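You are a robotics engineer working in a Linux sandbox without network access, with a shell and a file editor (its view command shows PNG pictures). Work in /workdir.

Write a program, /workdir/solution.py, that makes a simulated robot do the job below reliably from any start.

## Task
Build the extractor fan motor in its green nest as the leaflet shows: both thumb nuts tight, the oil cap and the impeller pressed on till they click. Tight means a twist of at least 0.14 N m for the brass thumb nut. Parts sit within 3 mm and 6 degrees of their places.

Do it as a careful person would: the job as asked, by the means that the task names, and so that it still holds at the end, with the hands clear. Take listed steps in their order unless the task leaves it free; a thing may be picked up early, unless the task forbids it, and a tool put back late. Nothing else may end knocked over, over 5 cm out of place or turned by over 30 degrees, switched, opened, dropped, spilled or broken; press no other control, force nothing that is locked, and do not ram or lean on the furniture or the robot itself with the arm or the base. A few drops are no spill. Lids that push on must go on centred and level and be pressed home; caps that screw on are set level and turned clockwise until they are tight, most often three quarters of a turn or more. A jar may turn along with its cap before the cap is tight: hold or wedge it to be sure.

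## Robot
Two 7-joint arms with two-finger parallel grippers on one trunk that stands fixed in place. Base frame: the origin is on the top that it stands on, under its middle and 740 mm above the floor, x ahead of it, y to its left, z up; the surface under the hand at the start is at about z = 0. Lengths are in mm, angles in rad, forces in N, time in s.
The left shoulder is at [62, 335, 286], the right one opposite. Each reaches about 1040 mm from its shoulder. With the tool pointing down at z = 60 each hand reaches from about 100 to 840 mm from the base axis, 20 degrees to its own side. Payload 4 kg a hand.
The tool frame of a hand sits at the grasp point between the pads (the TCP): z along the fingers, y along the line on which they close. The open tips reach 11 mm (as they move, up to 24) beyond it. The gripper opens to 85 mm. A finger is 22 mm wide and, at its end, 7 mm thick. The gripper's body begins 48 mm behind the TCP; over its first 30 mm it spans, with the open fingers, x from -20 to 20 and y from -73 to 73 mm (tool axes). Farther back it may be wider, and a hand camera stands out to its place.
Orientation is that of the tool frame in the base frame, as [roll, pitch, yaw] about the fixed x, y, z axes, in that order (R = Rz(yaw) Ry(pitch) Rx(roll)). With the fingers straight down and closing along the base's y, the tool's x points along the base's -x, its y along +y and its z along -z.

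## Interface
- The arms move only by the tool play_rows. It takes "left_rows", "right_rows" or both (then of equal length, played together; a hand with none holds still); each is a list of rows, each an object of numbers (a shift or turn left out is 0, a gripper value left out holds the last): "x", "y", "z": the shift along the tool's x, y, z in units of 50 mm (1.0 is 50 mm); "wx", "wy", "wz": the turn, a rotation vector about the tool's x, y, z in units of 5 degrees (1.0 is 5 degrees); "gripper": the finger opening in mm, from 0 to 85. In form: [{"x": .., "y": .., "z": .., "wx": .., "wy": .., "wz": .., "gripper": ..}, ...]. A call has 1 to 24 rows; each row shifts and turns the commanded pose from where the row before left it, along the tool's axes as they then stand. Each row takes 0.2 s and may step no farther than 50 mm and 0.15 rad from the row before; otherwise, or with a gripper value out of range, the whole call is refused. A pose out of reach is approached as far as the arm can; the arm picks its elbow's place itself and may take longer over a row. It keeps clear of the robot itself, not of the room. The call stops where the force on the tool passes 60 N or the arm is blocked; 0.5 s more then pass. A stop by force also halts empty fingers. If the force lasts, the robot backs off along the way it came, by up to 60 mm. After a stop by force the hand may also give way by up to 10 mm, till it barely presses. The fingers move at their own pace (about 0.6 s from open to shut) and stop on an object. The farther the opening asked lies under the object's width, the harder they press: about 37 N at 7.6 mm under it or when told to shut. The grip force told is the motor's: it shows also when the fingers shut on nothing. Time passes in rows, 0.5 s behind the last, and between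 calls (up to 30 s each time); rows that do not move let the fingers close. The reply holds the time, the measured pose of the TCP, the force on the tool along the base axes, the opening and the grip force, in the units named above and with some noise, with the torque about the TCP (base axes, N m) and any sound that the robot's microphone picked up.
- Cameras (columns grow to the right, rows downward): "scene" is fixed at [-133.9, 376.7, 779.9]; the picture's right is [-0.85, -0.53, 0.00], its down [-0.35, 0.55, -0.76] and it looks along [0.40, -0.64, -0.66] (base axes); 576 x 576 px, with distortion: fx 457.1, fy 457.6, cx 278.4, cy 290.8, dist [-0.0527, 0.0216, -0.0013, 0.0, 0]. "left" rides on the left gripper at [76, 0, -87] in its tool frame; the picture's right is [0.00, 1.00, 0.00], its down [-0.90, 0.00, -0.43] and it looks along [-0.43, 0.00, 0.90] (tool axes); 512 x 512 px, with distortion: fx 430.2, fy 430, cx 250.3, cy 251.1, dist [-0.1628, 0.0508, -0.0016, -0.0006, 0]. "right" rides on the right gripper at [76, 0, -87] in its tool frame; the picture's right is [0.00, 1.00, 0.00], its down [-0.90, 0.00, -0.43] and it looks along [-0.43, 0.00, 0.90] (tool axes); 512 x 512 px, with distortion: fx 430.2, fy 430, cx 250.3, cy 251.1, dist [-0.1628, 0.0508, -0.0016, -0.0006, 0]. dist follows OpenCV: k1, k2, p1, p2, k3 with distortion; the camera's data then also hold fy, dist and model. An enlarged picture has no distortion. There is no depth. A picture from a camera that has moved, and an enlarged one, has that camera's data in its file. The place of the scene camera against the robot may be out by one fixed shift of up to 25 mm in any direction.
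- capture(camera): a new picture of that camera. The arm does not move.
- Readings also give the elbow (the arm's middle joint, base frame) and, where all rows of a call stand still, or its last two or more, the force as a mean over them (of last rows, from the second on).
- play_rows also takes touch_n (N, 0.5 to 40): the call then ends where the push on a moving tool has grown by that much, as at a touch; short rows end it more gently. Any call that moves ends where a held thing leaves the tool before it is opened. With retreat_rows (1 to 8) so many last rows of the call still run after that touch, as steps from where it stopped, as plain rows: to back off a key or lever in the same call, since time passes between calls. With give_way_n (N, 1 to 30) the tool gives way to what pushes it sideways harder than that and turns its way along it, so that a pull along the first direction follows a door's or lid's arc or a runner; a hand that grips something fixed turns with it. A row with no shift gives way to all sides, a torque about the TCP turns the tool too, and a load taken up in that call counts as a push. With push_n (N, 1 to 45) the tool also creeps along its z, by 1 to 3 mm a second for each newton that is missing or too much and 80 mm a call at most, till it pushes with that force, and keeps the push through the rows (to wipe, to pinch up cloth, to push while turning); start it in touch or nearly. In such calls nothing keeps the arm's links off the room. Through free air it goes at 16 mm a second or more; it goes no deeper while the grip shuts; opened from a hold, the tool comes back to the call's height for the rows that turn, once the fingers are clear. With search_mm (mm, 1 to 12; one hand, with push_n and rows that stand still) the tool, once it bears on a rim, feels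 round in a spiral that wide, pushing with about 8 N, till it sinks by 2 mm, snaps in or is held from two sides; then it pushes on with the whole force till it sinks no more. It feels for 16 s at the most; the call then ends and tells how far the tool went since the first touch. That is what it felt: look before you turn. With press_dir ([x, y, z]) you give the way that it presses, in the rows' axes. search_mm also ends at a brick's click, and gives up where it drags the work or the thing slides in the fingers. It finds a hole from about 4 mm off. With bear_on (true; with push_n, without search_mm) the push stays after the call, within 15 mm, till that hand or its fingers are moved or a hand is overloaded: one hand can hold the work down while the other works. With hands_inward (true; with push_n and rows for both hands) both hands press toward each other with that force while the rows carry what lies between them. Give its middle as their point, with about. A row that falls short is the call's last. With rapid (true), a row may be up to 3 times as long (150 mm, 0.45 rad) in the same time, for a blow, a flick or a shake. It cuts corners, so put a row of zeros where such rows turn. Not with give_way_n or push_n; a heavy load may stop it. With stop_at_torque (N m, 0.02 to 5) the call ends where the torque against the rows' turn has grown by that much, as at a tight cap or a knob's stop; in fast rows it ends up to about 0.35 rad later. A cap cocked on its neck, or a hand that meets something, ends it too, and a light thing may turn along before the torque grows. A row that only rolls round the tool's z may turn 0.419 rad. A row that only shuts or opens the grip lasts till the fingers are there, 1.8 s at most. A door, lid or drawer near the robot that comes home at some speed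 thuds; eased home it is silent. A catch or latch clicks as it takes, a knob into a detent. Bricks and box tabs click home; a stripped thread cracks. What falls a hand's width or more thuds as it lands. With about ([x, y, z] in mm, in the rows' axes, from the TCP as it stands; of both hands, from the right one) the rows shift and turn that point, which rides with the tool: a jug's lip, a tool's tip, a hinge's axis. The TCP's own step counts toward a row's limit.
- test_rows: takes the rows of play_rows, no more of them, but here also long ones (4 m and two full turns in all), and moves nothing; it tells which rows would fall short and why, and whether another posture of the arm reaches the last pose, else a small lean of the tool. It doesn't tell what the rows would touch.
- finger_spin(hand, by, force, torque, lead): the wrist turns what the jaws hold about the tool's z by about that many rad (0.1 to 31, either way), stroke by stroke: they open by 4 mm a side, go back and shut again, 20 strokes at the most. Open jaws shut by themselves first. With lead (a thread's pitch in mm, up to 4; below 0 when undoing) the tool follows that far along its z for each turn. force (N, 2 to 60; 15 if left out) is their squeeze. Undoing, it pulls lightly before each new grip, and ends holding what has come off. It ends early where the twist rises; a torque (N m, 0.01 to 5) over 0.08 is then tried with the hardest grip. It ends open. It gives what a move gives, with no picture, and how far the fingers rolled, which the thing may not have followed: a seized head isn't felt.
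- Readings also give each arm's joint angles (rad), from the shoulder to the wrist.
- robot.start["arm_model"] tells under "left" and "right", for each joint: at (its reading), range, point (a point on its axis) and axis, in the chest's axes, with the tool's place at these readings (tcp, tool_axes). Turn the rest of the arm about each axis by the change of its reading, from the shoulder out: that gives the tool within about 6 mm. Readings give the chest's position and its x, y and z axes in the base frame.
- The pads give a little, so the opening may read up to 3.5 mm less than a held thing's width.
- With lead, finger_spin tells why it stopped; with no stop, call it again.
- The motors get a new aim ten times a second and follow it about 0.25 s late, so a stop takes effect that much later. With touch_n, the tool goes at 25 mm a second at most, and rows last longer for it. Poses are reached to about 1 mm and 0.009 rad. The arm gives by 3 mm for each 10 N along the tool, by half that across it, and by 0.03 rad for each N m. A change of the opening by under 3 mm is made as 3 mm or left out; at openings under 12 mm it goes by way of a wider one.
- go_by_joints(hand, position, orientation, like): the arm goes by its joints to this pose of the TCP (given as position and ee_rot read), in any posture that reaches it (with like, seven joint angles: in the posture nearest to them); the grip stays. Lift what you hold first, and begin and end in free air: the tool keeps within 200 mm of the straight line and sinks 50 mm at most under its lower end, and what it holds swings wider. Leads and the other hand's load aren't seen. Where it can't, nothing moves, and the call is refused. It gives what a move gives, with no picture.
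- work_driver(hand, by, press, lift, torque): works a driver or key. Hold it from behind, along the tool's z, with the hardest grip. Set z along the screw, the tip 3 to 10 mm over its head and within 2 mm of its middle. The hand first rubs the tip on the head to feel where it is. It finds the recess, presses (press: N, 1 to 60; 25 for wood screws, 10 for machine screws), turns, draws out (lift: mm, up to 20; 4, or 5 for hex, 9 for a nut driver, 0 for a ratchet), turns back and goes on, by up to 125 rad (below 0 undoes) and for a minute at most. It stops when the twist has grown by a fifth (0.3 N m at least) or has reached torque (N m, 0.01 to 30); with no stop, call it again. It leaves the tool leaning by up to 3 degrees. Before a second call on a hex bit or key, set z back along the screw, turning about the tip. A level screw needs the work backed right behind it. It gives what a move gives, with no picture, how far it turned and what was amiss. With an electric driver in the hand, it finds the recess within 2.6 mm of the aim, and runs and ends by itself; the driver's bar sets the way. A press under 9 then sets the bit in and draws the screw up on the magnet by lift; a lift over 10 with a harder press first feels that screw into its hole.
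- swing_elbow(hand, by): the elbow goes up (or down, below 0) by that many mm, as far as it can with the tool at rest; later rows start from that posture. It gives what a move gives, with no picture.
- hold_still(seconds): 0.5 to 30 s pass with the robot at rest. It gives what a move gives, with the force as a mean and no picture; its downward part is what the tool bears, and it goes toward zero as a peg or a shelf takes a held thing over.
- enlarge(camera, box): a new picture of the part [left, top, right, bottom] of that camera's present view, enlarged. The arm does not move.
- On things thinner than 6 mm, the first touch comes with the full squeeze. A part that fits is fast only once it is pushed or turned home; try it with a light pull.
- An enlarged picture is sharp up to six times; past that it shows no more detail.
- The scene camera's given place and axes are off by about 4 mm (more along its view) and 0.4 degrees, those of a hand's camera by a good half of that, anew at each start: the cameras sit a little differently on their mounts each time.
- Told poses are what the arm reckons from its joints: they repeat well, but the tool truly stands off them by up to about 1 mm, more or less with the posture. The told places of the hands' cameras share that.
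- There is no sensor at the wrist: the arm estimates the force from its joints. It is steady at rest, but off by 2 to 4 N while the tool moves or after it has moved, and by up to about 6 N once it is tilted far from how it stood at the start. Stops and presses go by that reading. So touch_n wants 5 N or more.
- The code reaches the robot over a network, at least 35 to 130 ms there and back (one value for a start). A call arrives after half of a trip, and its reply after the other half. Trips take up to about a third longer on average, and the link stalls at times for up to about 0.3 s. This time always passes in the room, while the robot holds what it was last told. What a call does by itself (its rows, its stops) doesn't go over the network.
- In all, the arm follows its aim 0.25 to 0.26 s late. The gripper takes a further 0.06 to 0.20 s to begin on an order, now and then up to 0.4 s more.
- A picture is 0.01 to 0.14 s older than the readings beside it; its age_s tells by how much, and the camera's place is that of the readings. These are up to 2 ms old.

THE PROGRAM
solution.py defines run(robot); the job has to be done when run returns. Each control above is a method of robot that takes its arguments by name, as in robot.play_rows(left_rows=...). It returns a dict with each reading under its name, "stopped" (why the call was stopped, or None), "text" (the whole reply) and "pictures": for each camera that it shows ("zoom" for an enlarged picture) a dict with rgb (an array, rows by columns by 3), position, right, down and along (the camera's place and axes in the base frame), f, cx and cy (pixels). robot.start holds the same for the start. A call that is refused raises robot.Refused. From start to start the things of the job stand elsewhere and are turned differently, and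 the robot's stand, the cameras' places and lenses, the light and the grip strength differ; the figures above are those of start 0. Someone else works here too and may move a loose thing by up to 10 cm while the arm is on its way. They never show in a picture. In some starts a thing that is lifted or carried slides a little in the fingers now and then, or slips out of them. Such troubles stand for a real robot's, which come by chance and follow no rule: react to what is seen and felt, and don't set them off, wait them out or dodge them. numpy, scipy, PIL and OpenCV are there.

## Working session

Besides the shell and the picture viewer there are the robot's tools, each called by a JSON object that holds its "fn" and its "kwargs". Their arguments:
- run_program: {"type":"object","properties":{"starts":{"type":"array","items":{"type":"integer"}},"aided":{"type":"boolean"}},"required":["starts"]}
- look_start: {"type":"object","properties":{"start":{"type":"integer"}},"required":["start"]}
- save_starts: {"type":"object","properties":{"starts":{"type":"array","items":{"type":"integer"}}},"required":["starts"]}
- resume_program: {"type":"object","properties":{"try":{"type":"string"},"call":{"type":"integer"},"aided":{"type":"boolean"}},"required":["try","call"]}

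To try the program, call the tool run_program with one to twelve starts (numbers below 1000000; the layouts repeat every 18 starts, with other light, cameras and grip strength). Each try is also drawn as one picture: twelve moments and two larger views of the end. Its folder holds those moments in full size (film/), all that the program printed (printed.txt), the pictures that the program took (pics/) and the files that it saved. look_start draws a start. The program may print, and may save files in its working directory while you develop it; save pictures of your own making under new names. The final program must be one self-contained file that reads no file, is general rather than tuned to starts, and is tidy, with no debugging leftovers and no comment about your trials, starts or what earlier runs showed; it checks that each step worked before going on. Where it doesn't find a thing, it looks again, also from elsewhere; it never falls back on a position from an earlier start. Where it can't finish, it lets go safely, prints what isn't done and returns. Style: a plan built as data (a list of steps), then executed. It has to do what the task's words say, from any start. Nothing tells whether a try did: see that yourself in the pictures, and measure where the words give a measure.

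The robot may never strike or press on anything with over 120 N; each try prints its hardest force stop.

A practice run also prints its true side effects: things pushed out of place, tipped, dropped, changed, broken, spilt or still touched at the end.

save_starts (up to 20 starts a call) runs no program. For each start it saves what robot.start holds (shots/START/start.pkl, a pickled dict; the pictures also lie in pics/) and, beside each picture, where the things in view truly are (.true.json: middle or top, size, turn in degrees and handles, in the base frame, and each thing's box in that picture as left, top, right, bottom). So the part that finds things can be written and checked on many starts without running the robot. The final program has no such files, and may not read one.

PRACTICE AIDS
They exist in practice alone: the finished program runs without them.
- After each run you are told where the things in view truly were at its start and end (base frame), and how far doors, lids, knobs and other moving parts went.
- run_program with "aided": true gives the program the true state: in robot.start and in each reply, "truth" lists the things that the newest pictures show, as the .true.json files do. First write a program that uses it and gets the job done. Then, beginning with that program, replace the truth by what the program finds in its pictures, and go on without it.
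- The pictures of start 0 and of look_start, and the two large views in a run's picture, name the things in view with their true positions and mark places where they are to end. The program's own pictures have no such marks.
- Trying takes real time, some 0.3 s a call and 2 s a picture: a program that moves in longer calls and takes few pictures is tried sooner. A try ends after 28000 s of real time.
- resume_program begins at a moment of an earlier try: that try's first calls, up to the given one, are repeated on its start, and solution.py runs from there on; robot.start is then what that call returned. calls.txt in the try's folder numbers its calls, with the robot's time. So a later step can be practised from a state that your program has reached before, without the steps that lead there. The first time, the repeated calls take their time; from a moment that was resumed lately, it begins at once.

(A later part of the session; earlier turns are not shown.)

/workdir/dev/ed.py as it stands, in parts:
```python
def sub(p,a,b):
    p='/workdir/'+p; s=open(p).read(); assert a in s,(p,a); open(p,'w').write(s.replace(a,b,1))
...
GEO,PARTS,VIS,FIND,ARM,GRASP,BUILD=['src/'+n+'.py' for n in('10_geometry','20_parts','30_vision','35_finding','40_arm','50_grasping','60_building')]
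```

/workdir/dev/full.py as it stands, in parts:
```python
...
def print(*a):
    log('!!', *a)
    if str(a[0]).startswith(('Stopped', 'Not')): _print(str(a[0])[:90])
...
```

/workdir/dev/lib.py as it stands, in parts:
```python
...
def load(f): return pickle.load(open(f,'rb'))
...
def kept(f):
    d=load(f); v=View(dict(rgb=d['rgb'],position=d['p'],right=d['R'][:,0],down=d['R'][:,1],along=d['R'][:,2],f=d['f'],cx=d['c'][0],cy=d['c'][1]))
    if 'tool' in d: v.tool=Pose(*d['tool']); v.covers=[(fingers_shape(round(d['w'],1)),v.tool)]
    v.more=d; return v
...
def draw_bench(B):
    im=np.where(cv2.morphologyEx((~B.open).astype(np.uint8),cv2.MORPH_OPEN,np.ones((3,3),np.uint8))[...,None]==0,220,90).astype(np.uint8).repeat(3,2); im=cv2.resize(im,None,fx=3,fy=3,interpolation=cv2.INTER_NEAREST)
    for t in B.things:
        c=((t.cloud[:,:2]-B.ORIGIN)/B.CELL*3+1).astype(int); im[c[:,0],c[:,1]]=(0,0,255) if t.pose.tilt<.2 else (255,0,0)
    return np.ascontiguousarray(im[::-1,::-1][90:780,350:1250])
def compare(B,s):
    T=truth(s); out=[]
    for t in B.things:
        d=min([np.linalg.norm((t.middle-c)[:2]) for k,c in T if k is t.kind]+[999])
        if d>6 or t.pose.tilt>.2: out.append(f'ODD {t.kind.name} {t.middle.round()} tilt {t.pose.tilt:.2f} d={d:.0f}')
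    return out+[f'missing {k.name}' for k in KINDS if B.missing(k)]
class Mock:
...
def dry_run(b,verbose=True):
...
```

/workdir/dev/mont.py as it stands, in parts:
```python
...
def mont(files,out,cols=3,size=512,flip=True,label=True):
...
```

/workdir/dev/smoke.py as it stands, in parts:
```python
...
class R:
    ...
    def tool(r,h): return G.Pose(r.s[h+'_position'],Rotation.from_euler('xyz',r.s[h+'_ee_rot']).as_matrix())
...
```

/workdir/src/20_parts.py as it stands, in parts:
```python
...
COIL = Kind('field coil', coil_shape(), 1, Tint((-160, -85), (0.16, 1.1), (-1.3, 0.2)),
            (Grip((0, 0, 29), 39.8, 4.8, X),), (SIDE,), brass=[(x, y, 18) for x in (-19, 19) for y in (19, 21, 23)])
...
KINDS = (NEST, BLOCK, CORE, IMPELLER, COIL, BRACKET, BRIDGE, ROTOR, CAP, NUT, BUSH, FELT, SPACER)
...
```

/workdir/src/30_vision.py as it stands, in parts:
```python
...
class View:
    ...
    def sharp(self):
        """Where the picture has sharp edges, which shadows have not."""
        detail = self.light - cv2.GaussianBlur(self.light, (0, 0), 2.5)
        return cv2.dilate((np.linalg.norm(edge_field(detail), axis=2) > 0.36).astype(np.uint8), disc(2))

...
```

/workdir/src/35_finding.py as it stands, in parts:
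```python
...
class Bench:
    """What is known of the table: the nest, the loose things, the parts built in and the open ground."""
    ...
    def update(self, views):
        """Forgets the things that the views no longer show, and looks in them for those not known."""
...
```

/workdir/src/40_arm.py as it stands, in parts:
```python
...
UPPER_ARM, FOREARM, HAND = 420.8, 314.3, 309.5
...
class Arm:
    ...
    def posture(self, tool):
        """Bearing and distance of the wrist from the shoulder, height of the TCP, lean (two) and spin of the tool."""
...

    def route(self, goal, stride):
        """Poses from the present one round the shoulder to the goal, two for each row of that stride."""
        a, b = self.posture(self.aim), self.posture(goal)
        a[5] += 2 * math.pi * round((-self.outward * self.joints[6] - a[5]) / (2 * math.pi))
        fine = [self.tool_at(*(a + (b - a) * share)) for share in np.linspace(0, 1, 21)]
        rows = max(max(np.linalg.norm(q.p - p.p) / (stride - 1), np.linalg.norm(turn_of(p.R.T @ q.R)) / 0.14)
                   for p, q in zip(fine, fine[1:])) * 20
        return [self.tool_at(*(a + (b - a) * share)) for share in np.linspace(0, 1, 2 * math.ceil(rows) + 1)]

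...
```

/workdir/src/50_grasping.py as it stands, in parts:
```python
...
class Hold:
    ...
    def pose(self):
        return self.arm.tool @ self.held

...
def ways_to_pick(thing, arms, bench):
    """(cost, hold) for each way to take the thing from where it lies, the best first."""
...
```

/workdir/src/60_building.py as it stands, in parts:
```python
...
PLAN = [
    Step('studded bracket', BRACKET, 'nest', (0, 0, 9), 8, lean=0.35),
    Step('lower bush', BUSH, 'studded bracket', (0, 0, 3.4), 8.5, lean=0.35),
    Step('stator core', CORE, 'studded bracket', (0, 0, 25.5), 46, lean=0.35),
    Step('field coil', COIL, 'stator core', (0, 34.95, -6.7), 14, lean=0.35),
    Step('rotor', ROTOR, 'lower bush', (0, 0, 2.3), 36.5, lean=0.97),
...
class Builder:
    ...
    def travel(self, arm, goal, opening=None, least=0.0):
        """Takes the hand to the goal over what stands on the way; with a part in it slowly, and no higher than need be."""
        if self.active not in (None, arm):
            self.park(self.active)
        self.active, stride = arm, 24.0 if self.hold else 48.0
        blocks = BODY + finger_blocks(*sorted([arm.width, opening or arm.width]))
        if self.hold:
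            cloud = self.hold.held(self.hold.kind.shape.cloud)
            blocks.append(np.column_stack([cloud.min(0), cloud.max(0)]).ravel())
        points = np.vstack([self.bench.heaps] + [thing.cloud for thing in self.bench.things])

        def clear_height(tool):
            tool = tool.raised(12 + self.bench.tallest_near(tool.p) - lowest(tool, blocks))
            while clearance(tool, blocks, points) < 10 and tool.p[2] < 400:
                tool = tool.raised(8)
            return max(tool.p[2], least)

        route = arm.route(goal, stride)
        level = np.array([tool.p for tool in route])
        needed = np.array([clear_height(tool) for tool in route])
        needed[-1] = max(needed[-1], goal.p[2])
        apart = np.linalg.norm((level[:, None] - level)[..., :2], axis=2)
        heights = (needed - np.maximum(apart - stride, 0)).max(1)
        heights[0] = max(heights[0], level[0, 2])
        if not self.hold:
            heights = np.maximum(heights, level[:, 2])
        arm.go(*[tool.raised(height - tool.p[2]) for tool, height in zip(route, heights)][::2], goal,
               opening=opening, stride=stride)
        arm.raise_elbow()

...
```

```bash
cd /workdir && cat dev/mk.sh dev/dbg.py dev/full.py dev/lib.py dev/ed.py dev/mont.py; sed -n 1,200p dev/smoke.py
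```

```text
#!/bin/bash
# mk.sh extra.py : builds solution.py from src plus a development main
cd /workdir; cat src/*.py ${@/#/dev/} > solution.py; python3 -m py_compile solution.py && wc -l solution.py

# ---- development hooks
import pickle, time, sys
np.set_printoptions(precision=2, suppress=True, linewidth=200)
_fit, _n, _log = fit, [0], open('log.txt', 'w')
_last = ['']
def log(*a):
    line = ' '.join(map(str, a))
    if line != _last[0]: _log.write(line + '\n'); _log.flush()
    _last[0] = line
def keep(name, view, **more):
    pickle.dump(dict(rgb=view.rgb, p=view.camera.p, R=view.camera.R, f=view.f, c=view.centre, **more), open(name+'.pkl','wb'))
def fit(bodies, pose, views, slack, tilt, spin, covers=(), span=0.0, pivot=None):
    r = _fit(bodies, pose, views, slack, tilt, spin, covers, span, pivot)
    who = sys._getframe(1).f_code.co_name
    if who == '<genexpr>' or who == '<listcomp>': who = sys._getframe(3).f_code.co_name
    if who == 'refit': who = sys._getframe(2).f_code.co_name
    if who not in ('check', 'calibrate', 'best'):
        _n[0] += 1
        B = [(bodies, Pose())] if isinstance(bodies, Shape) else bodies
        name = next((k.name for k in KINDS if k.shape is B[0][0]), 'shaft end') + (f'+{len(B)-1}' if len(B) > 1 else '')
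        log(f'  fit{_n[0]:03d} {who} {name} score {r.score:.2f} moved', r.pose(B[0][0].middle) - pose(B[0][0].middle), 'turned', np.degrees(turn_of(r.pose.R @ pose.R.T)), 'at', r.pose.p)
        v = views[0]
        im = cv2.resize((255*(v.rgb[:, :, ::-1]/255.)**.8).astype(np.uint8), None, fx=1.5, fy=1.5, interpolation=cv2.INTER_CUBIC)
        pts, _ = v.visible([(s, r.pose @ p) for s, p in B], covers)
        for u in (v.project(pts)+.5)*1.5-.5:
            i, j = int(round(u[0])), int(round(u[1])); im[j:j+2, i:i+2] = (255, 0, 255)
        cv2.imwrite(f'fit{_n[0]:03d}.jpg', im)
        names = [next((k.name for k in KINDS if k.shape is s), None) for s, _ in B]
        tool = v.covers[0][1] if v.covers else Pose()
        keep(f'fit{_n[0]:03d}', v, tool=(tool.p, tool.R), w=_w[0], start=(pose.p, pose.R), end=(r.pose.p, r.pose.R), bodies=[(n, p.p, p.R) for n, (_, p) in zip(names, B)],
             covers=[(next((k.name for k in KINDS if k.shape is s), None), p.p, p.R) for s, p in covers])
    return r
_w, _read, _t = [85.], Arm.read, {}
def read(self, reply):
    _read(self, reply); _w[0] = self.width
    if reply.get('stopped'): log(f'  t={reply["t"]:.1f}', reply['stopped'].split(';')[0][11:90])
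    for line in reply['text'].splitlines():
        if 'sound' in line or 'heard' in line: log(f'  t={reply["t"]:.1f}', line)
    return reply
Arm.read = read
def traced(cls, name):
    f = getattr(cls, name)
    def g(self, *a, **k):
        t = time.time()
        what = [getattr(x, 'name', None) or getattr(getattr(x, 'kind', None), 'name', '') for x in a]
        more = ''
        for x in a:
            if isinstance(x, Hold): more += f' {x.arm.side} lean {math.degrees(x.lean):.0f} w {x.grip.width} open {x.opening}'
            if isinstance(x, Thing): more += f' at {x.middle.round()} tilt {math.degrees(x.pose.tilt):.0f}'
        log(f'{name} {what[0] if what else ""}{more} [{t-_t0:.0f}s]')
        return f(self, *a, **k)
    setattr(cls, name, g)
_t0 = time.time()
for _name in ('pick', 'lay_down', 'insert', 'look_around', 'prepare', 'recover', 'screw', 'press', 'confirm'):
    if hasattr(Builder, _name): traced(Builder, _name)
_update, _u = Bench.update, [0]
def update(self, views):
    _u[0] += 1
    for k, v in enumerate(views): keep(f'sv{k}' if _u[0] == 1 else f'look{_u[0]}_{k}', v)
    before = list(self.things)
    _update(self, views)
    log('  update: new', [(t.kind.name, t.middle.round().tolist(), round(math.degrees(t.pose.tilt))) for t in self.things if t not in before] if _u[0] > 1 else '', 'gone', [t.kind.name for t in before if t not in self.things], 'missing', [k.name for k in KINDS if self.missing(k)])
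Bench.update = update

def _named():
    g = globals(); out = {}
    for k in KINDS:
        out[('kind', k.name)] = k
        for i, x in enumerate(k.grips): out[('grip', k.name, i)] = x
    for s in PLAN: out[('step', s.name)] = s
    for n, c in g.items():
        if isinstance(c, type) and c.__module__ == Pose.__module__: out[('class', n)] = c
    return out
class _Counted:
    def __init__(self, robot, n=0): self._r, self._n = robot, n
    def __getattr__(self, name):
        f = getattr(self._r, name)
        if not callable(f) or isinstance(f, type): return f
        def g(*a, **k):
            r = f(*a, **k); self._n += 1; return r
        return g
def checkpoint(b, note=''):
    robot = b.arms[0].robot; ids = {id(v): k for k, v in _named().items()}; ids[id(robot)] = ('robot',)
    class P(pickle.Pickler):
        def persistent_id(self, o): return ids.get(id(o))
    ground, b.bench.ground = b.bench.ground, None
    with open(f'state{robot._n}.pkl', 'wb') as f: P(f).dump(b)
    b.bench.ground = ground
    log(f'#### checkpoint {robot._n} {note}')
def restore(robot, path):
    robot = _Counted(robot, int(path.split('state')[-1][:-4])); names = _named(); names[('robot',)] = robot
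    class U(pickle.Unpickler):
        def persistent_load(self, k): return names[k]
    b = U(open(path, 'rb')).load(); b.bench.ground = Bench([]).ground; _u[0] = 1
    return b

# ---- development main
LAST = 13
_carry = Builder.carry_out
def carry_out(self, step):
    checkpoint(self, step.name); _carry(self, step)
Builder.carry_out = carry_out
_print = print
def print(*a):
    log('!!', *a)
    if str(a[0]).startswith(('Stopped', 'Not')): _print(str(a[0])[:90])
_send, _truth = Arm.send, {}
def send(self, control, **k):
    r = _send(self, control, **k)
    if control == 'enlarge':
        _truth['now'] = r.get('truth') or []
        for t in _truth['now']: _truth.setdefault('all', []).append(t)
    if control == 'play_rows' and r[self.side + '_gripper_force'] > _truth.get('grip', 0) + 3 and r[self.side + '_grip_width'] > 8:
        _truth['grip'] = r[self.side + '_gripper_force']; log('   grip force', _truth['grip'])
    return r
Arm.send = send
_recover = Builder.recover
def recover(self, step):
    checkpoint(self, 'recover ' + step.name); log('   hand at', self.active.tool.p)
    _truth['all'] = []
    try: return _recover(self, step)
    finally:
        seen = {(t['name'], *t['centre'], t['tilt']) for t in _truth['all'] if step.kind.name.split()[-1] in t['name'] and 'block' not in t['name']}
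        if seen: log('   truth', seen)
Builder.recover = recover
_run = run
def run(robot):
    del PLAN[LAST:]
    try: _run(_Counted(robot))
    except Exception:
        import traceback; log(traceback.format_exc()); _print('CRASH')
import sys,pickle,json,glob,time,os
for _f in sorted(glob.glob('/workdir/src/*.py')): exec(compile(open(_f).read(),_f,'exec'))
from mont import mont
np.set_printoptions(precision=2,suppress=True,linewidth=200)
def load(f): return pickle.load(open(f,'rb'))
def over(view,bodies,covers=(),z=1,col=(255,0,255),im=None):
    if im is None: im=cv2.resize(np.ascontiguousarray(view.rgb[:,:,::-1]),None,fx=z,fy=z,interpolation=cv2.INTER_CUBIC)
    pts,_=view.visible(bodies,covers)
    for u in (view.project(pts)+.5)*z-.5:
        i,j=int(round(u[0])),int(round(u[1])); im[j:j+1+(z>1),i:i+1+(z>1)]=col
    return im
def pic(path):
    d=json.load(open(path.replace('.png','.json'))); d={k:(np.array(v) if isinstance(v,list) else v) for k,v in d.items()}
    d['rgb']=cv2.imread(path)[:,:,::-1].copy(); return d
CAM0=Pose([76,0,-87],np.array([[0,1,0],[-0.9022,0,-0.4313],[-0.4313,0,0.9022]]).T)
def bright(im,g=.6): return (255*(im/255.)**g).astype(np.uint8)
def kept(f):
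    d=load(f); v=View(dict(rgb=d['rgb'],position=d['p'],right=d['R'][:,0],down=d['R'][:,1],along=d['R'][:,2],f=d['f'],cx=d['c'][0],cy=d['c'][1]))
    if 'tool' in d: v.tool=Pose(*d['tool']); v.covers=[(fingers_shape(round(d['w'],1)),v.tool)]
    v.more=d; return v
NAMES={'studded bracket':BRACKET,'bronze bush':BUSH,'stator core':CORE,'field coil':COIL,'small cage rotor':ROTOR,'shaft spacer':SPACER,'bridge bracket':BRIDGE,'felt oil ring':FELT,'brass thumb nut':NUT,'oil cap':CAP,'impeller':IMPELLER,'rotor block':BLOCK}
def truth(s):
    out=[]
    for f in glob.glob(f'/workdir/shots/{s%18}/pics/*.true.json'):
        for t in json.load(open(f))['things']:
            if t['name'] in NAMES and not any(np.linalg.norm(np.subtract(t['centre'],c))<3 for _,c in out): out.append((NAMES[t['name']],np.array(t['centre'])))
    b={0:(470,-105),1:(470,-105),8:(470,-105),9:(470,-105),15:(470,-105),5:(520,-355),10:(470,-505),11:(470,-305)}.get(s%18,(520,-255) if s%18 in(6,7,13,16) else (520,-155))
    return out+[(NEST,np.array([b[0]-144+12.5,b[1]-51,17]))]
def survey(s):
    d=sorted(glob.glob(f'/workdir/runs/*_start{s}/sv0.pkl'))[-1][:-7]
    return [kept(f) for f in sorted(glob.glob(d+'sv*.pkl'))]
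def draw_bench(B):
    im=np.where(cv2.morphologyEx((~B.open).astype(np.uint8),cv2.MORPH_OPEN,np.ones((3,3),np.uint8))[...,None]==0,220,90).astype(np.uint8).repeat(3,2); im=cv2.resize(im,None,fx=3,fy=3,interpolation=cv2.INTER_NEAREST)
    for t in B.things:
        c=((t.cloud[:,:2]-B.ORIGIN)/B.CELL*3+1).astype(int); im[c[:,0],c[:,1]]=(0,0,255) if t.pose.tilt<.2 else (255,0,0)
    return np.ascontiguousarray(im[::-1,::-1][90:780,350:1250])
def compare(B,s):
    T=truth(s); out=[]
    for t in B.things:
        d=min([np.linalg.norm((t.middle-c)[:2]) for k,c in T if k is t.kind]+[999])
        if d>6 or t.pose.tilt>.2: out.append(f'ODD {t.kind.name} {t.middle.round()} tilt {t.pose.tilt:.2f} d={d:.0f}')
    return out+[f'missing {k.name}' for k in KINDS if B.missing(k)]
class Mock:
    def __init__(s,n): s.start=load(f'/workdir/shots/{n%18}/start.pkl')
def builder(s,views=None):
    b=Builder(Mock(s)); f=f'/workdir/tmp/bench{s}.pkl'
    if views is None and os.path.exists(f):
        d=load(f); K={k.name:k for k in KINDS}; B=b.bench
        B.open,B.heaps,B.used=d['open'],d['heaps'],d['used']
        for n,p,R in d['things']:
            t=Thing(K[n],Pose(p,R))
            if K[n] is NEST: B.nest=t
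            else: B.loose.append(t)
    else:
        B=b.bench; B.update(views or survey(s))
        pickle.dump(dict(open=B.open,heaps=B.heaps,used=B.used,things=[(t.kind.name,t.pose.p,t.pose.R) for t in B.things]),open(f,'wb'))
    b.placed['nest']=b.bench.nest
    return b
def truth_full(s):
    out=[]
    for f in glob.glob(f'/workdir/shots/{s%18}/pics/*.true.json'):
        for t in json.load(open(f))['things']:
            if t['name'] in NAMES and not any(np.linalg.norm(np.subtract(t['centre'],o['centre']))<3 for o in out): out.append(t)
    return out
def true_builder(s):
    b=Builder(Mock(s)); B=b.bench
    for o in truth_full(s):
        k=NAMES[o['name']]; rest=k.resting(SIDE if o['tilt']>45 else 0); P=standing(0,0,0,math.radians(o['yaw']))@rest
        P=P.shifted([*(np.array(o['centre'])-P(k.shape.middle))[:2],0]); B.loose.append(Thing(k,P))
    c=[c for k,c in truth(s) if k is NEST][0]
    B.nest=Thing(NEST,standing(c[0]-12.5,c[1],0,-math.pi/2)); b.placed['nest']=B.nest
    B.used=np.array([t.middle[:2] for t in B.things])
    g=B.ground; B.open=(g[...,0]>-20)&(g[...,0]<c[0]+225)&(g[...,1]<160)&(abs(g[...,1]-(c[1]-250))>8)
    unknown=(~B.open).astype(np.uint8); depth=cv2.distanceTransform(unknown,cv2.DIST_L2,5)*B.CELL
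    tops=(g+np.clip(1.6*depth,22,290)[...,None]*UP)[::2,::2]; B.heaps=tops[(depth[::2,::2]>0)&(depth[::2,::2]<220)]
    return b
def dry_run(b,verbose=True):
    out=[]
    def pick(thing,hold):
        b.bench.loose.remove(thing); b.hold=hold; out.append(f'{hold.arm.side[0]}{math.degrees(hold.lean):.0f}'+('' if hold.grip is hold.kind.grips[0] else '*'))
    def lay_down(pose):
        b.bench.loose.append(Thing(b.hold.kind,pose)); b.hold=None; out.append('>')
    b.pick,b.lay_down=pick,lay_down
    def locate(kind): return [t for t in b.bench.loose if t.kind is kind]
    b.locate=locate
    for step in PLAN:
        out.append(' '+step.name.split()[-1][:4]+':'); t0=time.time()
        try: seat=b.fetch(step)
        except (Trouble,IndexError) as e: out.append('FAIL'); seat=b.seat(step)
        if time.time()-t0>4: out.append(f'({time.time()-t0:.0f}s)')
        t=Thing(step.kind,seat); b.bench.built.append(t); b.placed[step.name]=t; b.hold=None
    return ''.join(out)
def sub(p,a,b):
    p='/workdir/'+p; s=open(p).read(); assert a in s,(p,a); open(p,'w').write(s.replace(a,b,1))
def between(p,a,b,new):
    p='/workdir/'+p; s=open(p).read(); i=s.index(a); j=s.index(b,i) if b else len(s); open(p,'w').write(s[:i]+new+s[j:])
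GEO,PARTS,VIS,FIND,ARM,GRASP,BUILD=['src/'+n+'.py' for n in('10_geometry','20_parts','30_vision','35_finding','40_arm','50_grasping','60_building')]
import sys,pickle,numpy as np,cv2,os
def mont(files,out,cols=3,size=512,flip=True,label=True):
    ims=[]
    for f in files:
        if isinstance(f,np.ndarray): im=f
        elif f.endswith('.pkl'):
            im=pickle.load(open(f,'rb'))['rgb'][:,:,::-1]
            if flip: im=im[::-1,::-1]
        else: im=cv2.imread(f)
        im=cv2.resize(np.ascontiguousarray(im),(size,size),interpolation=cv2.INTER_AREA)
        if label and isinstance(f,str): cv2.putText(im,os.path.basename(f)[:-4],(4,14),0,0.45,(0,0,255),1)
        ims.append(im)
    while len(ims)%cols: ims.append(np.zeros_like(ims[0]))
    cv2.imwrite(out,np.vstack([np.hstack(ims[i:i+cols]) for i in range(0,len(ims),cols)]))
if __name__=='__main__':
    mont(sys.argv[4:],sys.argv[1],int(sys.argv[2]),int(sys.argv[3]))
"""Runs solution.py against a kinematic mock whose vision is faked: catches Python errors in the logic. smoke.py LAYOUT SEED [DROP]"""
import sys,os,runpy,types
sys.path.insert(0,'/workdir/dev'); import lib
from lib import np,Rotation,turn,load,math
os.makedirs('/workdir/tmp/smoke',exist_ok=True); os.chdir('/workdir/tmp/smoke')
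G=types.ModuleType('sol'); sys.modules['sol']=G; exec(compile(open('/workdir/solution.py').read(),'solution.py','exec'),G.__dict__)
s=int(sys.argv[1]); rng=np.random.default_rng(int(sys.argv[2])); DROP=float(sys.argv[3]) if len(sys.argv)>3 else 0.0
T=lib.true_builder(s).bench; K={k.name:k for k in G.KINDS}; B=[None]; world=[G.Thing(K[t.kind.name],G.Pose(t.pose.p,t.pose.R)) for t in T.loose]
class R:
    class Refused(Exception): pass
    def __init__(r):
        r.start=load(f'/workdir/shots/{s%18}/start.pkl'); r.s={k:v for k,v in r.start.items() if k not in('pictures','arm_model')}; r.held=None; r.s['text']=''
    def tool(r,h): return G.Pose(r.s[h+'_position'],Rotation.from_euler('xyz',r.s[h+'_ee_rot']).as_matrix())
    def play_rows(r,left_rows=None,right_rows=None,**o):
        h,rows=('left',left_rows) if left_rows else ('right',right_rows); P=r.tool(h); out={'stopped':None}; assert 1<=len(rows)<=24
        for w in rows:
            d=np.array([w.get(k,0) for k in 'xyz'])*50; q=np.radians([5*w.get(k,0) for k in('wx','wy','wz')]); assert np.linalg.norm(d)<=50.01 and np.linalg.norm(q)<(.419 if not q[:2].any() and not d.any() else .15)
            P=P@G.Pose(d,turn(q))
            if r.held: r.held[0].pose=P@r.held[1]
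            if 'gripper' in w:
                g=w['gripper']; r.held=None; r.s[h+'_grip_width']=g
                for t in world:
                    for gr in t.kind.grips:
                        if np.linalg.norm(P.inverse()(t.pose(gr.point))-[0,0,G.tip_reach(gr.width)-gr.bite])<9 and g<gr.width-1 and (gr.across is None or abs(P.R[:,1]@t.pose.R@gr.across)>.9): r.held=(t,P.inverse()@t.pose); r.s[h+'_grip_width']=gr.width-.3; r.g=g
            if r.held and not o and np.linalg.norm(d)>1 and rng.random()<DROP:
                t=r.held[0]; t.pose=G.standing(*(t.middle[:2] if np.linalg.norm((t.middle-T.nest.middle)[:2])>110 else B[0].bench.free_spots(t.middle,None)[0][:2]),0,rng.uniform(0,6))@t.kind.resting(rng.choice([0,*t.kind.falls])*(t.kind is not G.IMPELLER)); r.held=None; r.s[h+'_grip_width']=r.g; out['stopped']='            the held thing left'; break
        if 'touch_n' in o and r.held: P=P.raised(3 if r.held[0].pose.p[2]>5 else 1); r.held[0].pose=P@r.held[1]
        if o.get('push_n',0)>(15 if rng.random()<.5 else 20): out['heard']='snap'
        r.s[h+'_position']=list(P.p); r.s[h+'_ee_rot']=list(Rotation.from_matrix(P.R).as_euler('xyz'))
        if B[0]: a=[a for a in B[0].arms if a.side==h][0]; j=list(r.s[h+'_joint angles']); j[2]=0; j[6]=-a.outward*a.posture(P)[5]; r.s[h+'_joint angles']=j
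        return {**r.s,**out}
    def enlarge(r,camera,box):
        c=r.tool(camera)@lib.CAM0; return {'pictures':{'zoom':dict(rgb=np.zeros((512,512,3),np.uint8),position=c.p,right=c.R[:,0],down=c.R[:,1],along=c.R[:,2],f=430,cx=256,cy=256)}}
    def hold_still(r,seconds): return dict(r.s)
    def swing_elbow(r,hand,by): return dict(r.s)
    def finger_spin(r,hand,**k): return {**r.s,'stopped':'            the twist rose'}
def fit(bodies,pose,views,*a,**k):
    shape=bodies if isinstance(bodies,G.Shape) else bodies[0][0]
    if shape in(G.NEST.shape,G.SHAFT_END.shape) or not any(shape is k.shape for k in G.KINDS) or not isinstance(bodies,G.Shape) and len(bodies)>1: return G.Fit(pose,.8)
    near=[t for t in world if t.kind.shape is shape and np.linalg.norm(t.middle-pose(shape.middle))<10]
    return G.Fit(pose,.8 if near else .1)
def update(self,views):
    self.nest=self.nest or G.Thing(G.NEST,G.Pose(T.nest.pose.p,T.nest.pose.R)); self.open,self.heaps,self.used=T.open,T.heaps,T.used
    self.loose=[G.Thing(t.kind,t.pose) for t in world if t.middle[2]<12 or np.linalg.norm((t.middle-T.nest.middle)[:2])>60]
G.fit=fit; G.Bench.update=update; G.Thing.has_its_colour=lambda *a:True; G.Arm.calibrate=lambda s:None
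init=G.Builder.__init__
def __init__(self,robot): init(self,robot); B[0]=self
G.Builder.__init__=__init__
if 'checkpoint' in G.__dict__: G.checkpoint=lambda *a:None
if 'LAST' in G.__dict__: G.LAST=13
if os.path.exists('/workdir/dev/smoke_more.py'): exec(open('/workdir/dev/smoke_more.py').read())
G.run(R())
if os.path.exists('log.txt'): os.system('grep -A14 "Traceback" log.txt | tail -14; grep "!!" log.txt | cut -c1-110 | tail -8')
```

```bash
cd /workdir && ls runs/030_start20 | head -30; grep -v '^  fit\|^   gap' runs/030_start20/log.txt | tail -40 | cut -c1-220; tail -12 runs/030_start20/calls.txt | cut -c1-260
```

```text
calls.txt
film
film.png
fit001.jpg
fit001.pkl
fit002.jpg
fit002.pkl
fit003.jpg
fit003.pkl
fit004.jpg
fit004.pkl
fit005.jpg
fit005.pkl
fit006.jpg
fit006.pkl
fit007.jpg
fit007.pkl
fit008.jpg
fit008.pkl
fit009.jpg
fit009.pkl
fit010.jpg
fit010.pkl
fit011.jpg
fit011.pkl
fit012.jpg
fit012.pkl
fit013.jpg
fit013.pkl
fit014.jpg
#### checkpoint 136 rotor
pick rotor at [340. -34.  49.] tilt 0 right lean 0 w 6 open 18 [196s]
!! rotor: the left arm fell short of its aim
#### checkpoint 138 recover rotor
   hand at [ 408.3 -204.9  343.1]
recover rotor [199s]
pick rotor at [340. -34.  49.] tilt 0 right lean 0 w 6 open 18 [202s]
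!! rotor: the left arm fell short of its aim
#### checkpoint 144 recover rotor
   hand at [ 408.2 -204.8  344. ]
recover rotor [205s]
pick rotor at [340. -34.  49.] tilt 0 right lean 0 w 6 open 18 [209s]
!! rotor: the left arm fell short of its aim
#### checkpoint 150 recover rotor
   hand at [ 408.4 -204.7  344.9]
recover rotor [211s]
pick rotor at [340. -34.  49.] tilt 0 right lean 0 w 6 open 18 [214s]
!! rotor: the left arm fell short of its aim
#### checkpoint 156 recover rotor
   hand at [ 408.4 -204.7  344.9]
recover rotor [216s]
pick rotor at [340. -34.  49.] tilt 0 right lean 0 w 6 open 18 [219s]
!! rotor: the left arm fell short of its aim
#### checkpoint 162 recover rotor
   hand at [ 408.4 -204.7  344.9]
recover rotor [221s]
pick rotor at [340. -34.  49.] tilt 0 right lean 0 w 6 open 18 [223s]
!! rotor: the left arm fell short of its aim
#### checkpoint 168 recover rotor
   hand at [ 408.4 -204.7  344.8]
recover rotor [226s]
pick rotor at [340. -34.  49.] tilt 0 right lean 0 w 6 open 18 [229s]
!! rotor: the left arm fell short of its aim
#### checkpoint 174 recover rotor
   hand at [ 408.4 -204.7  344.8]
recover rotor [231s]
pick rotor at [340. -34.  49.] tilt 0 right lean 0 w 6 open 18 [234s]
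!! rotor: the left arm fell short of its aim
!! Stopped: the rotor could not be built in.
!! Not built in: rotor, spacer, bridge bracket, first thumb nut, second thumb nut, upper bush, felt ring, oil cap, impeller.
175 232.2 s hold_still
176 233.0 s play_rows
177 233.8 s play_rows
178 234.6 s play_rows
179 236.8 s play_rows
180 237.8 s play_rows
181 239.1 s play_rows
182 240.1 s play_rows
183 241.3 s play_rows
184 242.3 s play_rows
185 243.5 s play_rows
186 244.5 s play_rows
```

```bash
cd /workdir && grep -v '^  fit\|^   gap' runs/030_start20/log.txt | head -40 | cut -c1-200; ls runs/030_start20/film; grep -v '^  fit\|^   gap' runs/030_start24/log.txt | head -60 | cut -c1-200
```

```text
prepare  [0s]
  update: new  gone [] missing []
#### checkpoint 35 studded bracket
pick studded bracket at [ 163. -342.   37.] tilt 0 left lean 18 w 13.9 open 25.9 [65s]
   grip force 24.6
insert studded bracket [83s]
   hover [ 0.35 -0.13  3.12]
  t=77.8 row 6 (left hand): the force on the tool changed by as much as was asked
confirm studded bracket [97s]
   confirm studded bracket 0.72 [ 0.16  0.1  -0.19] [-0.06  0.   -0.39]
#### checkpoint 57 lower bush
pick bronze bush at [ 582. -232.    9.] tilt 0 right lean 0 w 17.9 open 29.9 [99s]
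   grip force 32.1
insert lower bush [112s]
   hover [ 0.26 -0.19  2.09]
  t=111.6 row 6 (right hand): the force on the tool changed by as much as was asked
confirm lower bush [126s]
   confirm lower bush 0.91 [ 0.16 -0.14  0.18] [-0.18  0.05 -0.01]
#### checkpoint 83 stator core
pick stator core at [524. -30.   8.] tilt 0 right lean 0 w 40 open 52 [128s]
   grip force 35.8
insert stator core [136s]
   hover [0.7  0.22 2.36]
  t=140.9 row 21 (right hand): the force on the tool changed by as much as was asked
confirm stator core [154s]
   confirm stator core 0.76 [0.05 0.23 0.25] [-0.24 -0.03 -0.07]
#### checkpoint 107 field coil
pick field coil at [156.   1.  18.] tilt 0 left lean 0 w 39.8 open 51.8 [156s]
insert field coil [169s]
   hover [-0.1   0.2   3.29]
confirm field coil [193s]
   confirm field coil 0.58 [ 0.13 -0.18  1.43] [-0.06 -0.54  0.24]
#### checkpoint 136 rotor
pick rotor at [340. -34.  49.] tilt 0 right lean 0 w 6 open 18 [196s]
!! rotor: the left arm fell short of its aim
#### checkpoint 138 recover rotor
   hand at [ 408.3 -204.9  343.1]
recover rotor [199s]
pick rotor at [340. -34.  49.] tilt 0 right lean 0 w 6 open 18 [202s]
!! rotor: the left arm fell short of its aim
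00_0s.png
01_17s.png
02_28s.png
03_59s.png
04_78s.png
05_100s.png
06_112s.png
07_133s.png
08_159s.png
09_189s.png
10_210s.png
11_245s.png
prepare  [0s]
  update: new  gone [] missing []
#### checkpoint 33 studded bracket
pick studded bracket at [284. -90.  36.] tilt 0 right lean 0 w 17.9 open 29.9 [65s]
   grip force 29.6
insert studded bracket [79s]
   hover [-0.13  0.16  2.82]
  t=66.0 row 6 (right hand): the force on the tool changed by as much as was asked
confirm studded bracket [93s]
   confirm studded bracket 0.75 [-0.06 -0.34 -0.42] [ 0.02 -0.29 -0.01]
#### checkpoint 53 lower bush
pick bronze bush at [ 249. -378.    9.] tilt 0 left lean 10 w 17.9 open 29.9 [95s]
   grip force 35.6
insert lower bush [108s]
   hover [-0.27  0.62  2.11]
confirm lower bush [123s]
   confirm lower bush 0.65 [0.49 0.14 0.88] [-0.12  0.3   0.  ]
#### checkpoint 80 stator core
pick stator core at [371. -92.   8.] tilt 0 right lean 0 w 40 open 52 [125s]
!! stator core: the left arm fell short of its aim
#### checkpoint 82 recover stator core
   hand at [ 372.9 -302.4  319.4]
recover stator core [128s]
pick stator core at [371. -92.   8.] tilt 0 right lean 0 w 40 open 52 [130s]
!! stator core: the left arm fell short of its aim
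#### checkpoint 86 recover stator core
   hand at [ 372.  -301.3  325.6]
recover stator core [131s]
pick stator core at [371. -92.   8.] tilt 0 right lean 0 w 40 open 52 [133s]
!! stator core: the left arm fell short of its aim
#### checkpoint 90 recover stator core
   hand at [ 372.3 -300.4  330.8]
recover stator core [135s]
pick stator core at [371. -92.   8.] tilt 0 right lean 0 w 40 open 52 [137s]
!! stator core: the left arm fell short of its aim
#### checkpoint 94 recover stator core
   hand at [ 371.  -299.5  336.7]
recover stator core [138s]
pick stator core at [371. -92.   8.] tilt 0 right lean 0 w 40 open 52 [140s]
!! stator core: the left arm fell short of its aim
#### checkpoint 98 recover stator core
   hand at [ 370.9 -297.8  340.7]
recover stator core [141s]
pick stator core at [371. -92.   8.] tilt 0 right lean 0 w 40 open 52 [143s]
   grip force 38.9
insert stator core [158s]
   hover [-0.94 -0.24  2.16]
  t=168.8 row 21 (right hand): the force on the tool changed by as much as was asked
confirm stator core [179s]
   confirm stator core 0.79 [0.68 0.39 1.04] [-0.04 -0.15 -0.02]
#### checkpoint 128 field coil
pick field coil at [ 206. -226.   16.] tilt 0 right lean 26 w 39.8 open 51.8 [181s]
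lay_down  [188s]
  t=185.3 row 9 (right hand): the held thing left the tool
!! field coil: the right arm was stopped: stopped in row 9 (right hand): the held thing left the tool; the commanded pose is now the measured one
#### checkpoint 135 recover field coil
   hand at [ 264.  -170.4   98. ]
recover field coil [189s]
look_around  [191s]
  update: new [('field coil', [289.0, -168.0, 17.0], 0)] gone [] missing []
```

View /workdir/runs/030_start20/film.png

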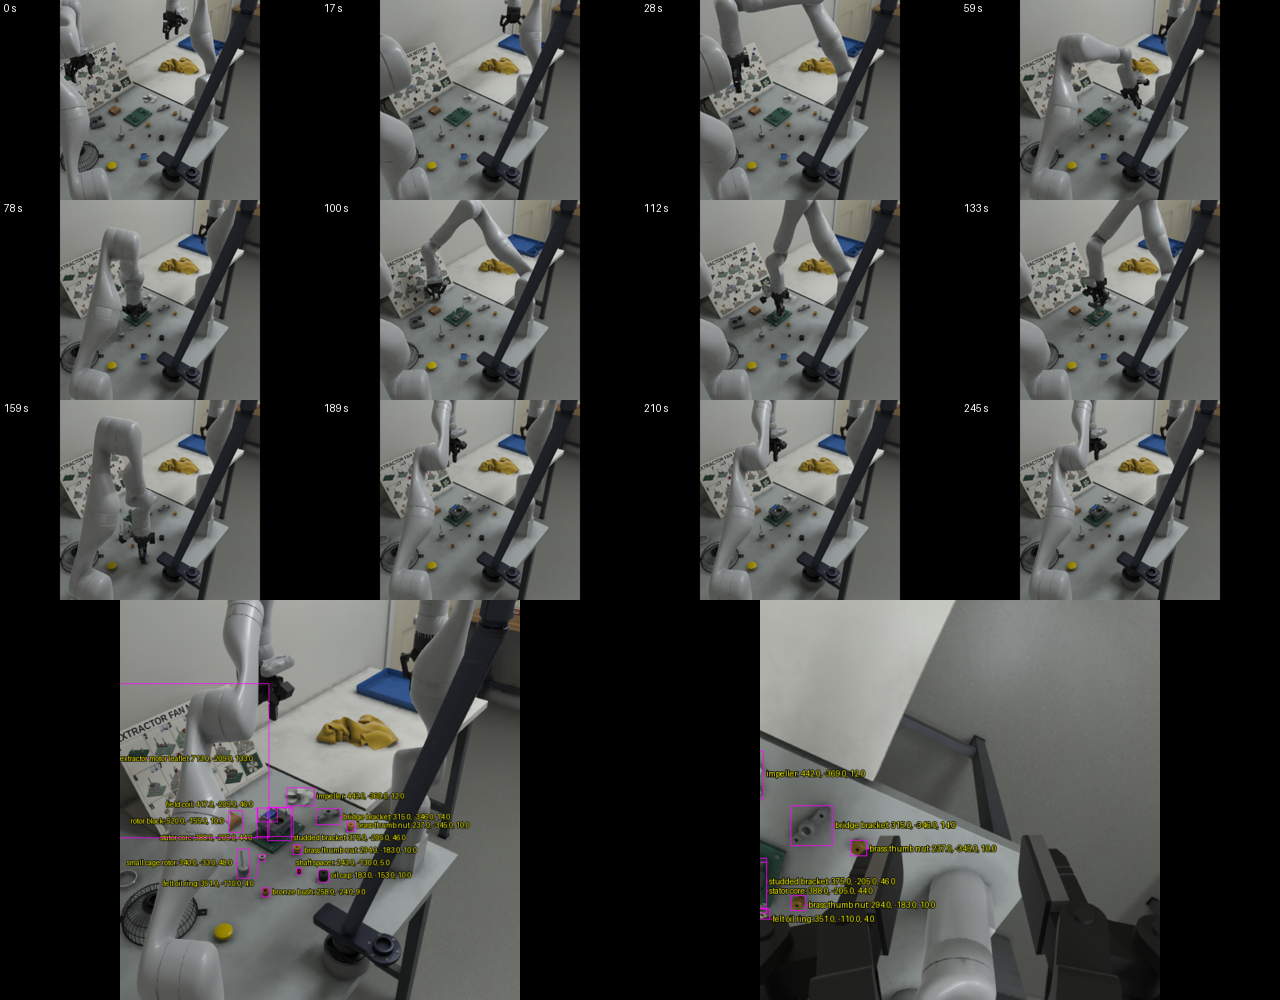

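```bash
cd /workdir && cat > dev/x.py <<'EOF'
from ed import *
sub(ARM,'''    def route(self, goal, stride):''','''    def ceiling(self, tool):
        """The greatest height to which the arm can raise the tool at its place."""
        rise = math.sqrt(max(0.0, (0.975 * (UPPER_ARM + FOREARM)) ** 2 - self.posture(tool)[1] ** 2))
        return self.shoulder[2] + rise + HAND * tool.R[2, 2]

    def route(self, goal, stride):''')
sub(BUILD,'''            heights = np.maximum(heights, level[:, 2])
''','''            heights = np.maximum(heights, level[:, 2])
        heights = np.minimum(heights, [arm.ceiling(tool) for tool in route])
''')
EOF
cd dev && python3 x.py && cd .. && grep -v '^  fit\|^   gap' runs/030_start27/log.txt | head -40 | cut -c1-200
cat > dev/t22.py <<'EOF'
from lib import *
V=[kept(f) for f in sorted(glob.glob('/workdir/runs/030_start27/sv*.pkl'))]
b=Builder(Mock(27)); t0=time.time(); b.bench.update(V); print(time.time()-t0, compare(b.bench,27))
b.placed['nest']=b.bench.nest
im=draw_bench(b.bench)
cv2.imwrite('/workdir/tmp/m.png',im)
print(dry_run(b))
EOF
cd dev && python3 t22.py
```

```text
prepare  [0s]
  update: new  gone [] missing []
#### checkpoint 34 studded bracket
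pick studded bracket at [  75. -242.   34.] tilt 0 right lean 35 w 13.9 open 25.9 [50s]
   grip force 17.7
lay_down  [65s]
pick studded bracket at [ 340. -260.   36.] tilt 0 right lean 0 w 17.9 open 29.9 [79s]
   grip force 21.6
insert studded bracket [88s]
   hover [0.41 0.34 2.54]
  t=99.0 row 6 (right hand): the force on the tool changed by as much as was asked
confirm studded bracket [102s]
   confirm studded bracket 0.71 [-0.03  0.52 -0.59] [ 0.19 -0.21  0.  ]
#### checkpoint 68 lower bush
pick bronze bush at [432. -22.   8.] tilt 0 right lean 0 w 17.9 open 29.9 [106s]
insert lower bush [113s]
  t=120.3 row 3 (right hand): the held thing left the tool
!! lower bush: the right arm was stopped: stopped in row 3 (right hand): the held thing left the tool; the commanded pose is now the measured one
#### checkpoint 79 recover lower bush
   hand at [ 326.5 -153.5   65.7]
recover lower bush [119s]
look_around  [123s]
  update: new [('bronze bush', [259.0, -207.0, 7.0], 69)] gone [] missing []
   truth {('bronze bush', 258.0, -205.0, 8.0, 70), ('bronze bush', 396.0, -286.0, 9.0, 0)}
pick bronze bush at [ 398. -288.    8.] tilt 0 right lean 0 w 17.9 open 29.9 [130s]
insert lower bush [137s]
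   hover [0.5  0.01 2.73]
  t=154.5 row 6 (right hand): the force on the tool changed by as much as was asked
confirm lower bush [151s]
   confirm lower bush 0.85 [0.2  0.19 0.28] [-0.08 -0.09  0.01]
#### checkpoint 111 stator core
pick stator core at [299.   1.   7.] tilt 0 right lean 0 w 78 open 85.0 [153s]
   grip force 28.8
insert stator core [163s]
   hover [-0.33 -0.52  2.53]
  t=190.3 row 22 (right hand): the force on the tool changed by as much as was asked
confirm stator core [185s]
   confirm stator core 0.72 [-0.24  0.08  0.49] [ 0.06 -0.15 -0.13]
#### checkpoint 137 field coil
!! field coil: the hands cannot get at the field coil
12.094424486160278 []
 brac:r35*>r0(5s) bush:r0 core:r0* coil:l0 roto:r10 spac:r0 brac:r0 nut:r0 nut:r35>r0 bush:r0 ring:r0 cap:r26>r0 impe:r0
```

```bash
cd /workdir && cat >> dev/lib.py <<'EOF'
def state(path):
    names={}
    for k in KINDS:
        names[('kind',k.name)]=k
        for i,x in enumerate(k.grips): names[('grip',k.name,i)]=x
    for s in PLAN: names[('step',s.name)]=s
    class U(pickle.Unpickler):
        def persistent_load(self,k): return globals()[k[1]] if k[0]=='class' else names.get(k)
    b=U(open(path,'rb')).load(); b.bench.ground=Bench([]).ground; return b
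EOF
cat > dev/t22.py <<'EOF'
from lib import *
b=state('/workdir/runs/030_start27/state137.pkl')
im=draw_bench(b.bench)
b0=state('/workdir/runs/030_start27/state34.pkl')
cv2.imwrite('/workdir/tmp/m.png',cv2.resize(np.vstack([draw_bench(b0.bench),im]),None,fx=.7,fy=.7))
for bb in (b0,b):
  t=[t for t in bb.bench.loose if t.kind is COIL][0]; print(t.pose.p,t.pose.yaw, len(ways_to_pick(t,bb.arms,bb.bench)))
EOF
cd dev && python3 t22.py
```

```text
[389.31  86.98   0.45] 1.9890890589638053 9
[389.31  86.98   0.45] 1.9890890589638053 0
```

View /workdir/tmp/m.png

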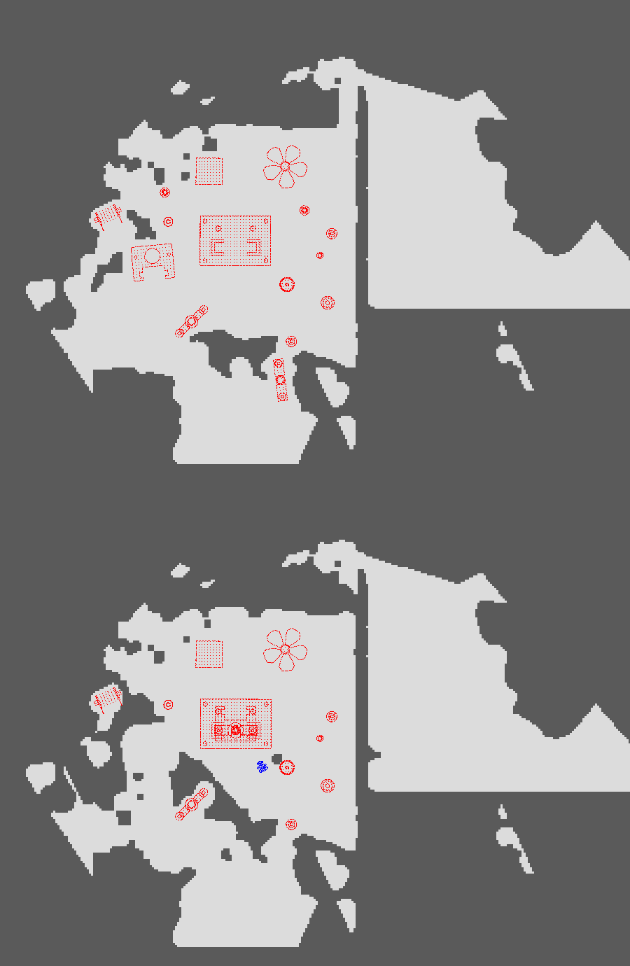

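```bash
cd /workdir && cat > dev/t22.py <<'EOF'
from lib import *
fs=sorted(glob.glob('/workdir/runs/030_start27/look2_*.pkl'))+['/workdir/runs/030_start27/sv%d.pkl'%k for k in (8,9,10,11)]
ims=[]
for f in fs:
    v=kept(f); im=v.rgb[:,:,::-1].copy(); im[v.sharp>0]=im[v.sharp>0]*.6+np.array([0,0,100]); ims.append(im[::-1,::-1])
mont(ims,'/workdir/tmp/m.png',4,380)
EOF
cd dev && python3 t22.py
```

```text
(no output)
```

View /workdir/tmp/m.png

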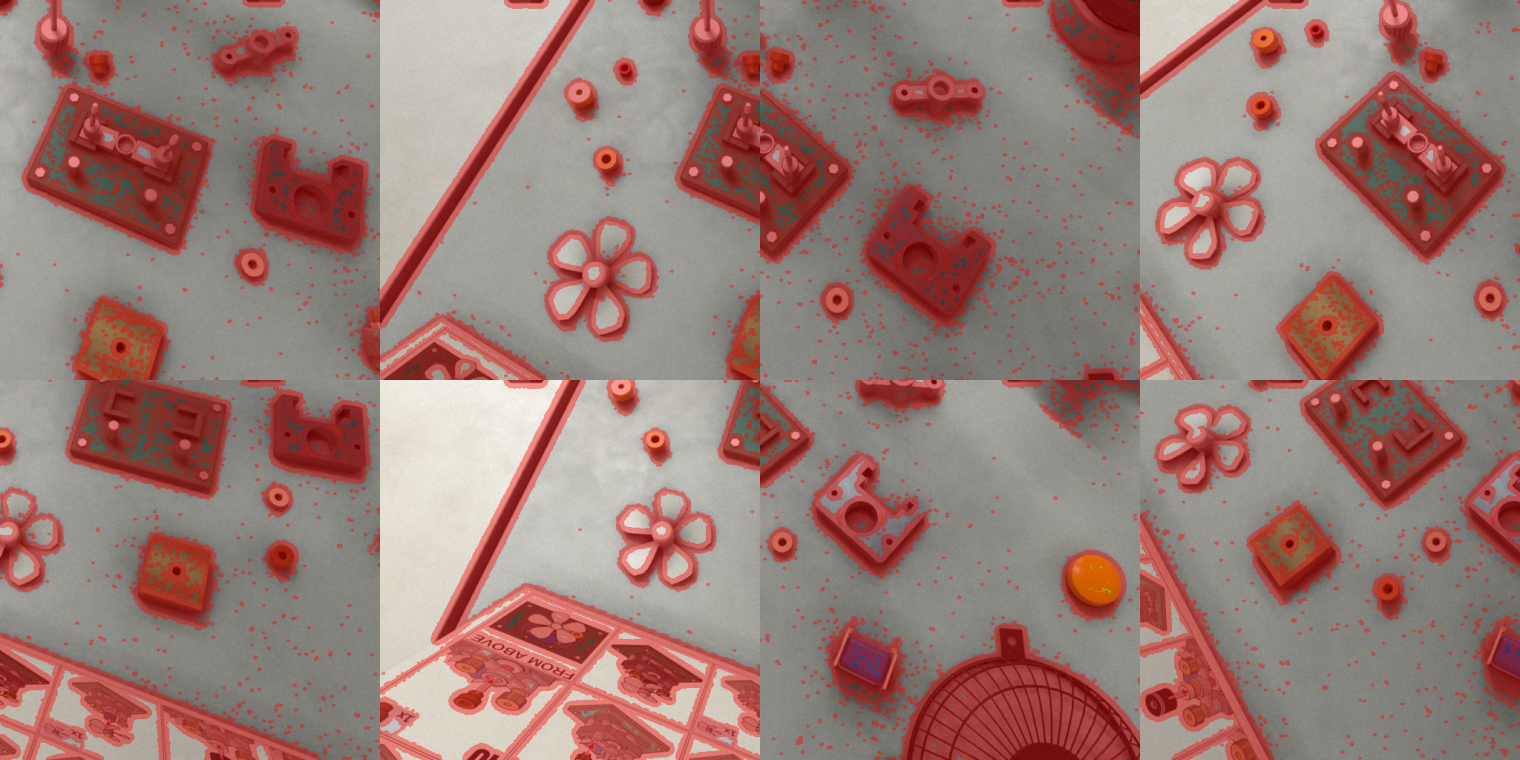

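```bash
cd /workdir && cat > dev/t22.py <<'EOF'
from lib import *
for d in sorted(glob.glob('/workdir/runs/*/sv4.pkl')):
    v=kept(d); g=v.rgb.astype(np.float32); det=cv2.GaussianBlur(g,(0,0),.8)-cv2.GaussianBlur(g,(0,0),2.5)
    m=cv2.GaussianBlur(g,(0,0),4)[...,1]
    print(d[14:-8], 'raw %.2f'%(1.48*np.median(abs(g-cv2.GaussianBlur(g,(0,0),2.5)))), 'det %.2f'%(1.48*np.median(abs(det))), 'med',np.median(g,axis=(0,1)), 'sharp %.2f'%v.sharp.mean(), end=' | ' if hash(d)%2 else '\n')
EOF
cd dev && python3 t22.py | tr '|' '\n' | awk '!s[substr($1,5)]++'
```

```text
009_start0 raw 1.97 det 1.12 med [181. 178. 171.] sharp 0.23
010_start1 raw 1.84 det 1.01 med [148. 149. 143.] sharp 0.22 
 010_start11 raw 2.38 det 1.25 med [142. 133. 120.] sharp 0.25
010_start12 raw 2.39 det 1.26 med [140. 149. 151.] sharp 0.19
010_start14 raw 2.33 det 1.26 med [121. 126. 118.] sharp 0.28
010_start16 raw 1.30 det 0.72 med [161. 160. 156.] sharp 0.19
010_start3 raw 1.18 det 0.67 med [171. 167. 156.] sharp 0.16 
 010_start8 raw 1.09 det 0.64 med [127. 129. 126.] sharp 0.18
010_start9 raw 1.85 det 0.99 med [144. 142. 132.] sharp 0.18
011_start2 raw 2.43 det 1.30 med [184. 183. 173.] sharp 0.29
012_start17 raw 3.00 det 1.59 med [168. 171. 159.] sharp 0.31 
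 014_start35 raw 1.35 det 0.77 med [191. 189. 172.] sharp 0.29 
 028_start18 raw 0.94 det 0.51 med [169. 166. 155.] sharp 0.19
028_start19 raw 1.30 det 0.71 med [166. 159. 144.] sharp 0.26
028_start23 raw 2.44 det 1.36 med [167. 165. 148.] sharp 0.32 
 028_start29 raw 3.30 det 1.82 med [165. 168. 159.] sharp 0.41
028_start34 raw 2.55 det 1.42 med [205. 197. 185.] sharp 0.31
030_start20 raw 1.36 det 0.75 med [158. 162. 159.] sharp 0.28 
 030_start21 raw 3.10 det 1.64 med [174. 169. 164.] sharp 0.30 
 030_start24 raw 2.47 det 1.37 med [190. 185. 173.] sharp 0.30 
 030_start26 raw 1.12 det 0.62 med [201. 196. 183.] sharp 0.21
030_start27 raw 3.01 det 1.57 med [164. 162. 156.] sharp 0.25
030_start46 raw 2.78 det 1.55 med [152. 149. 142.] sharp 0.44 
 
```

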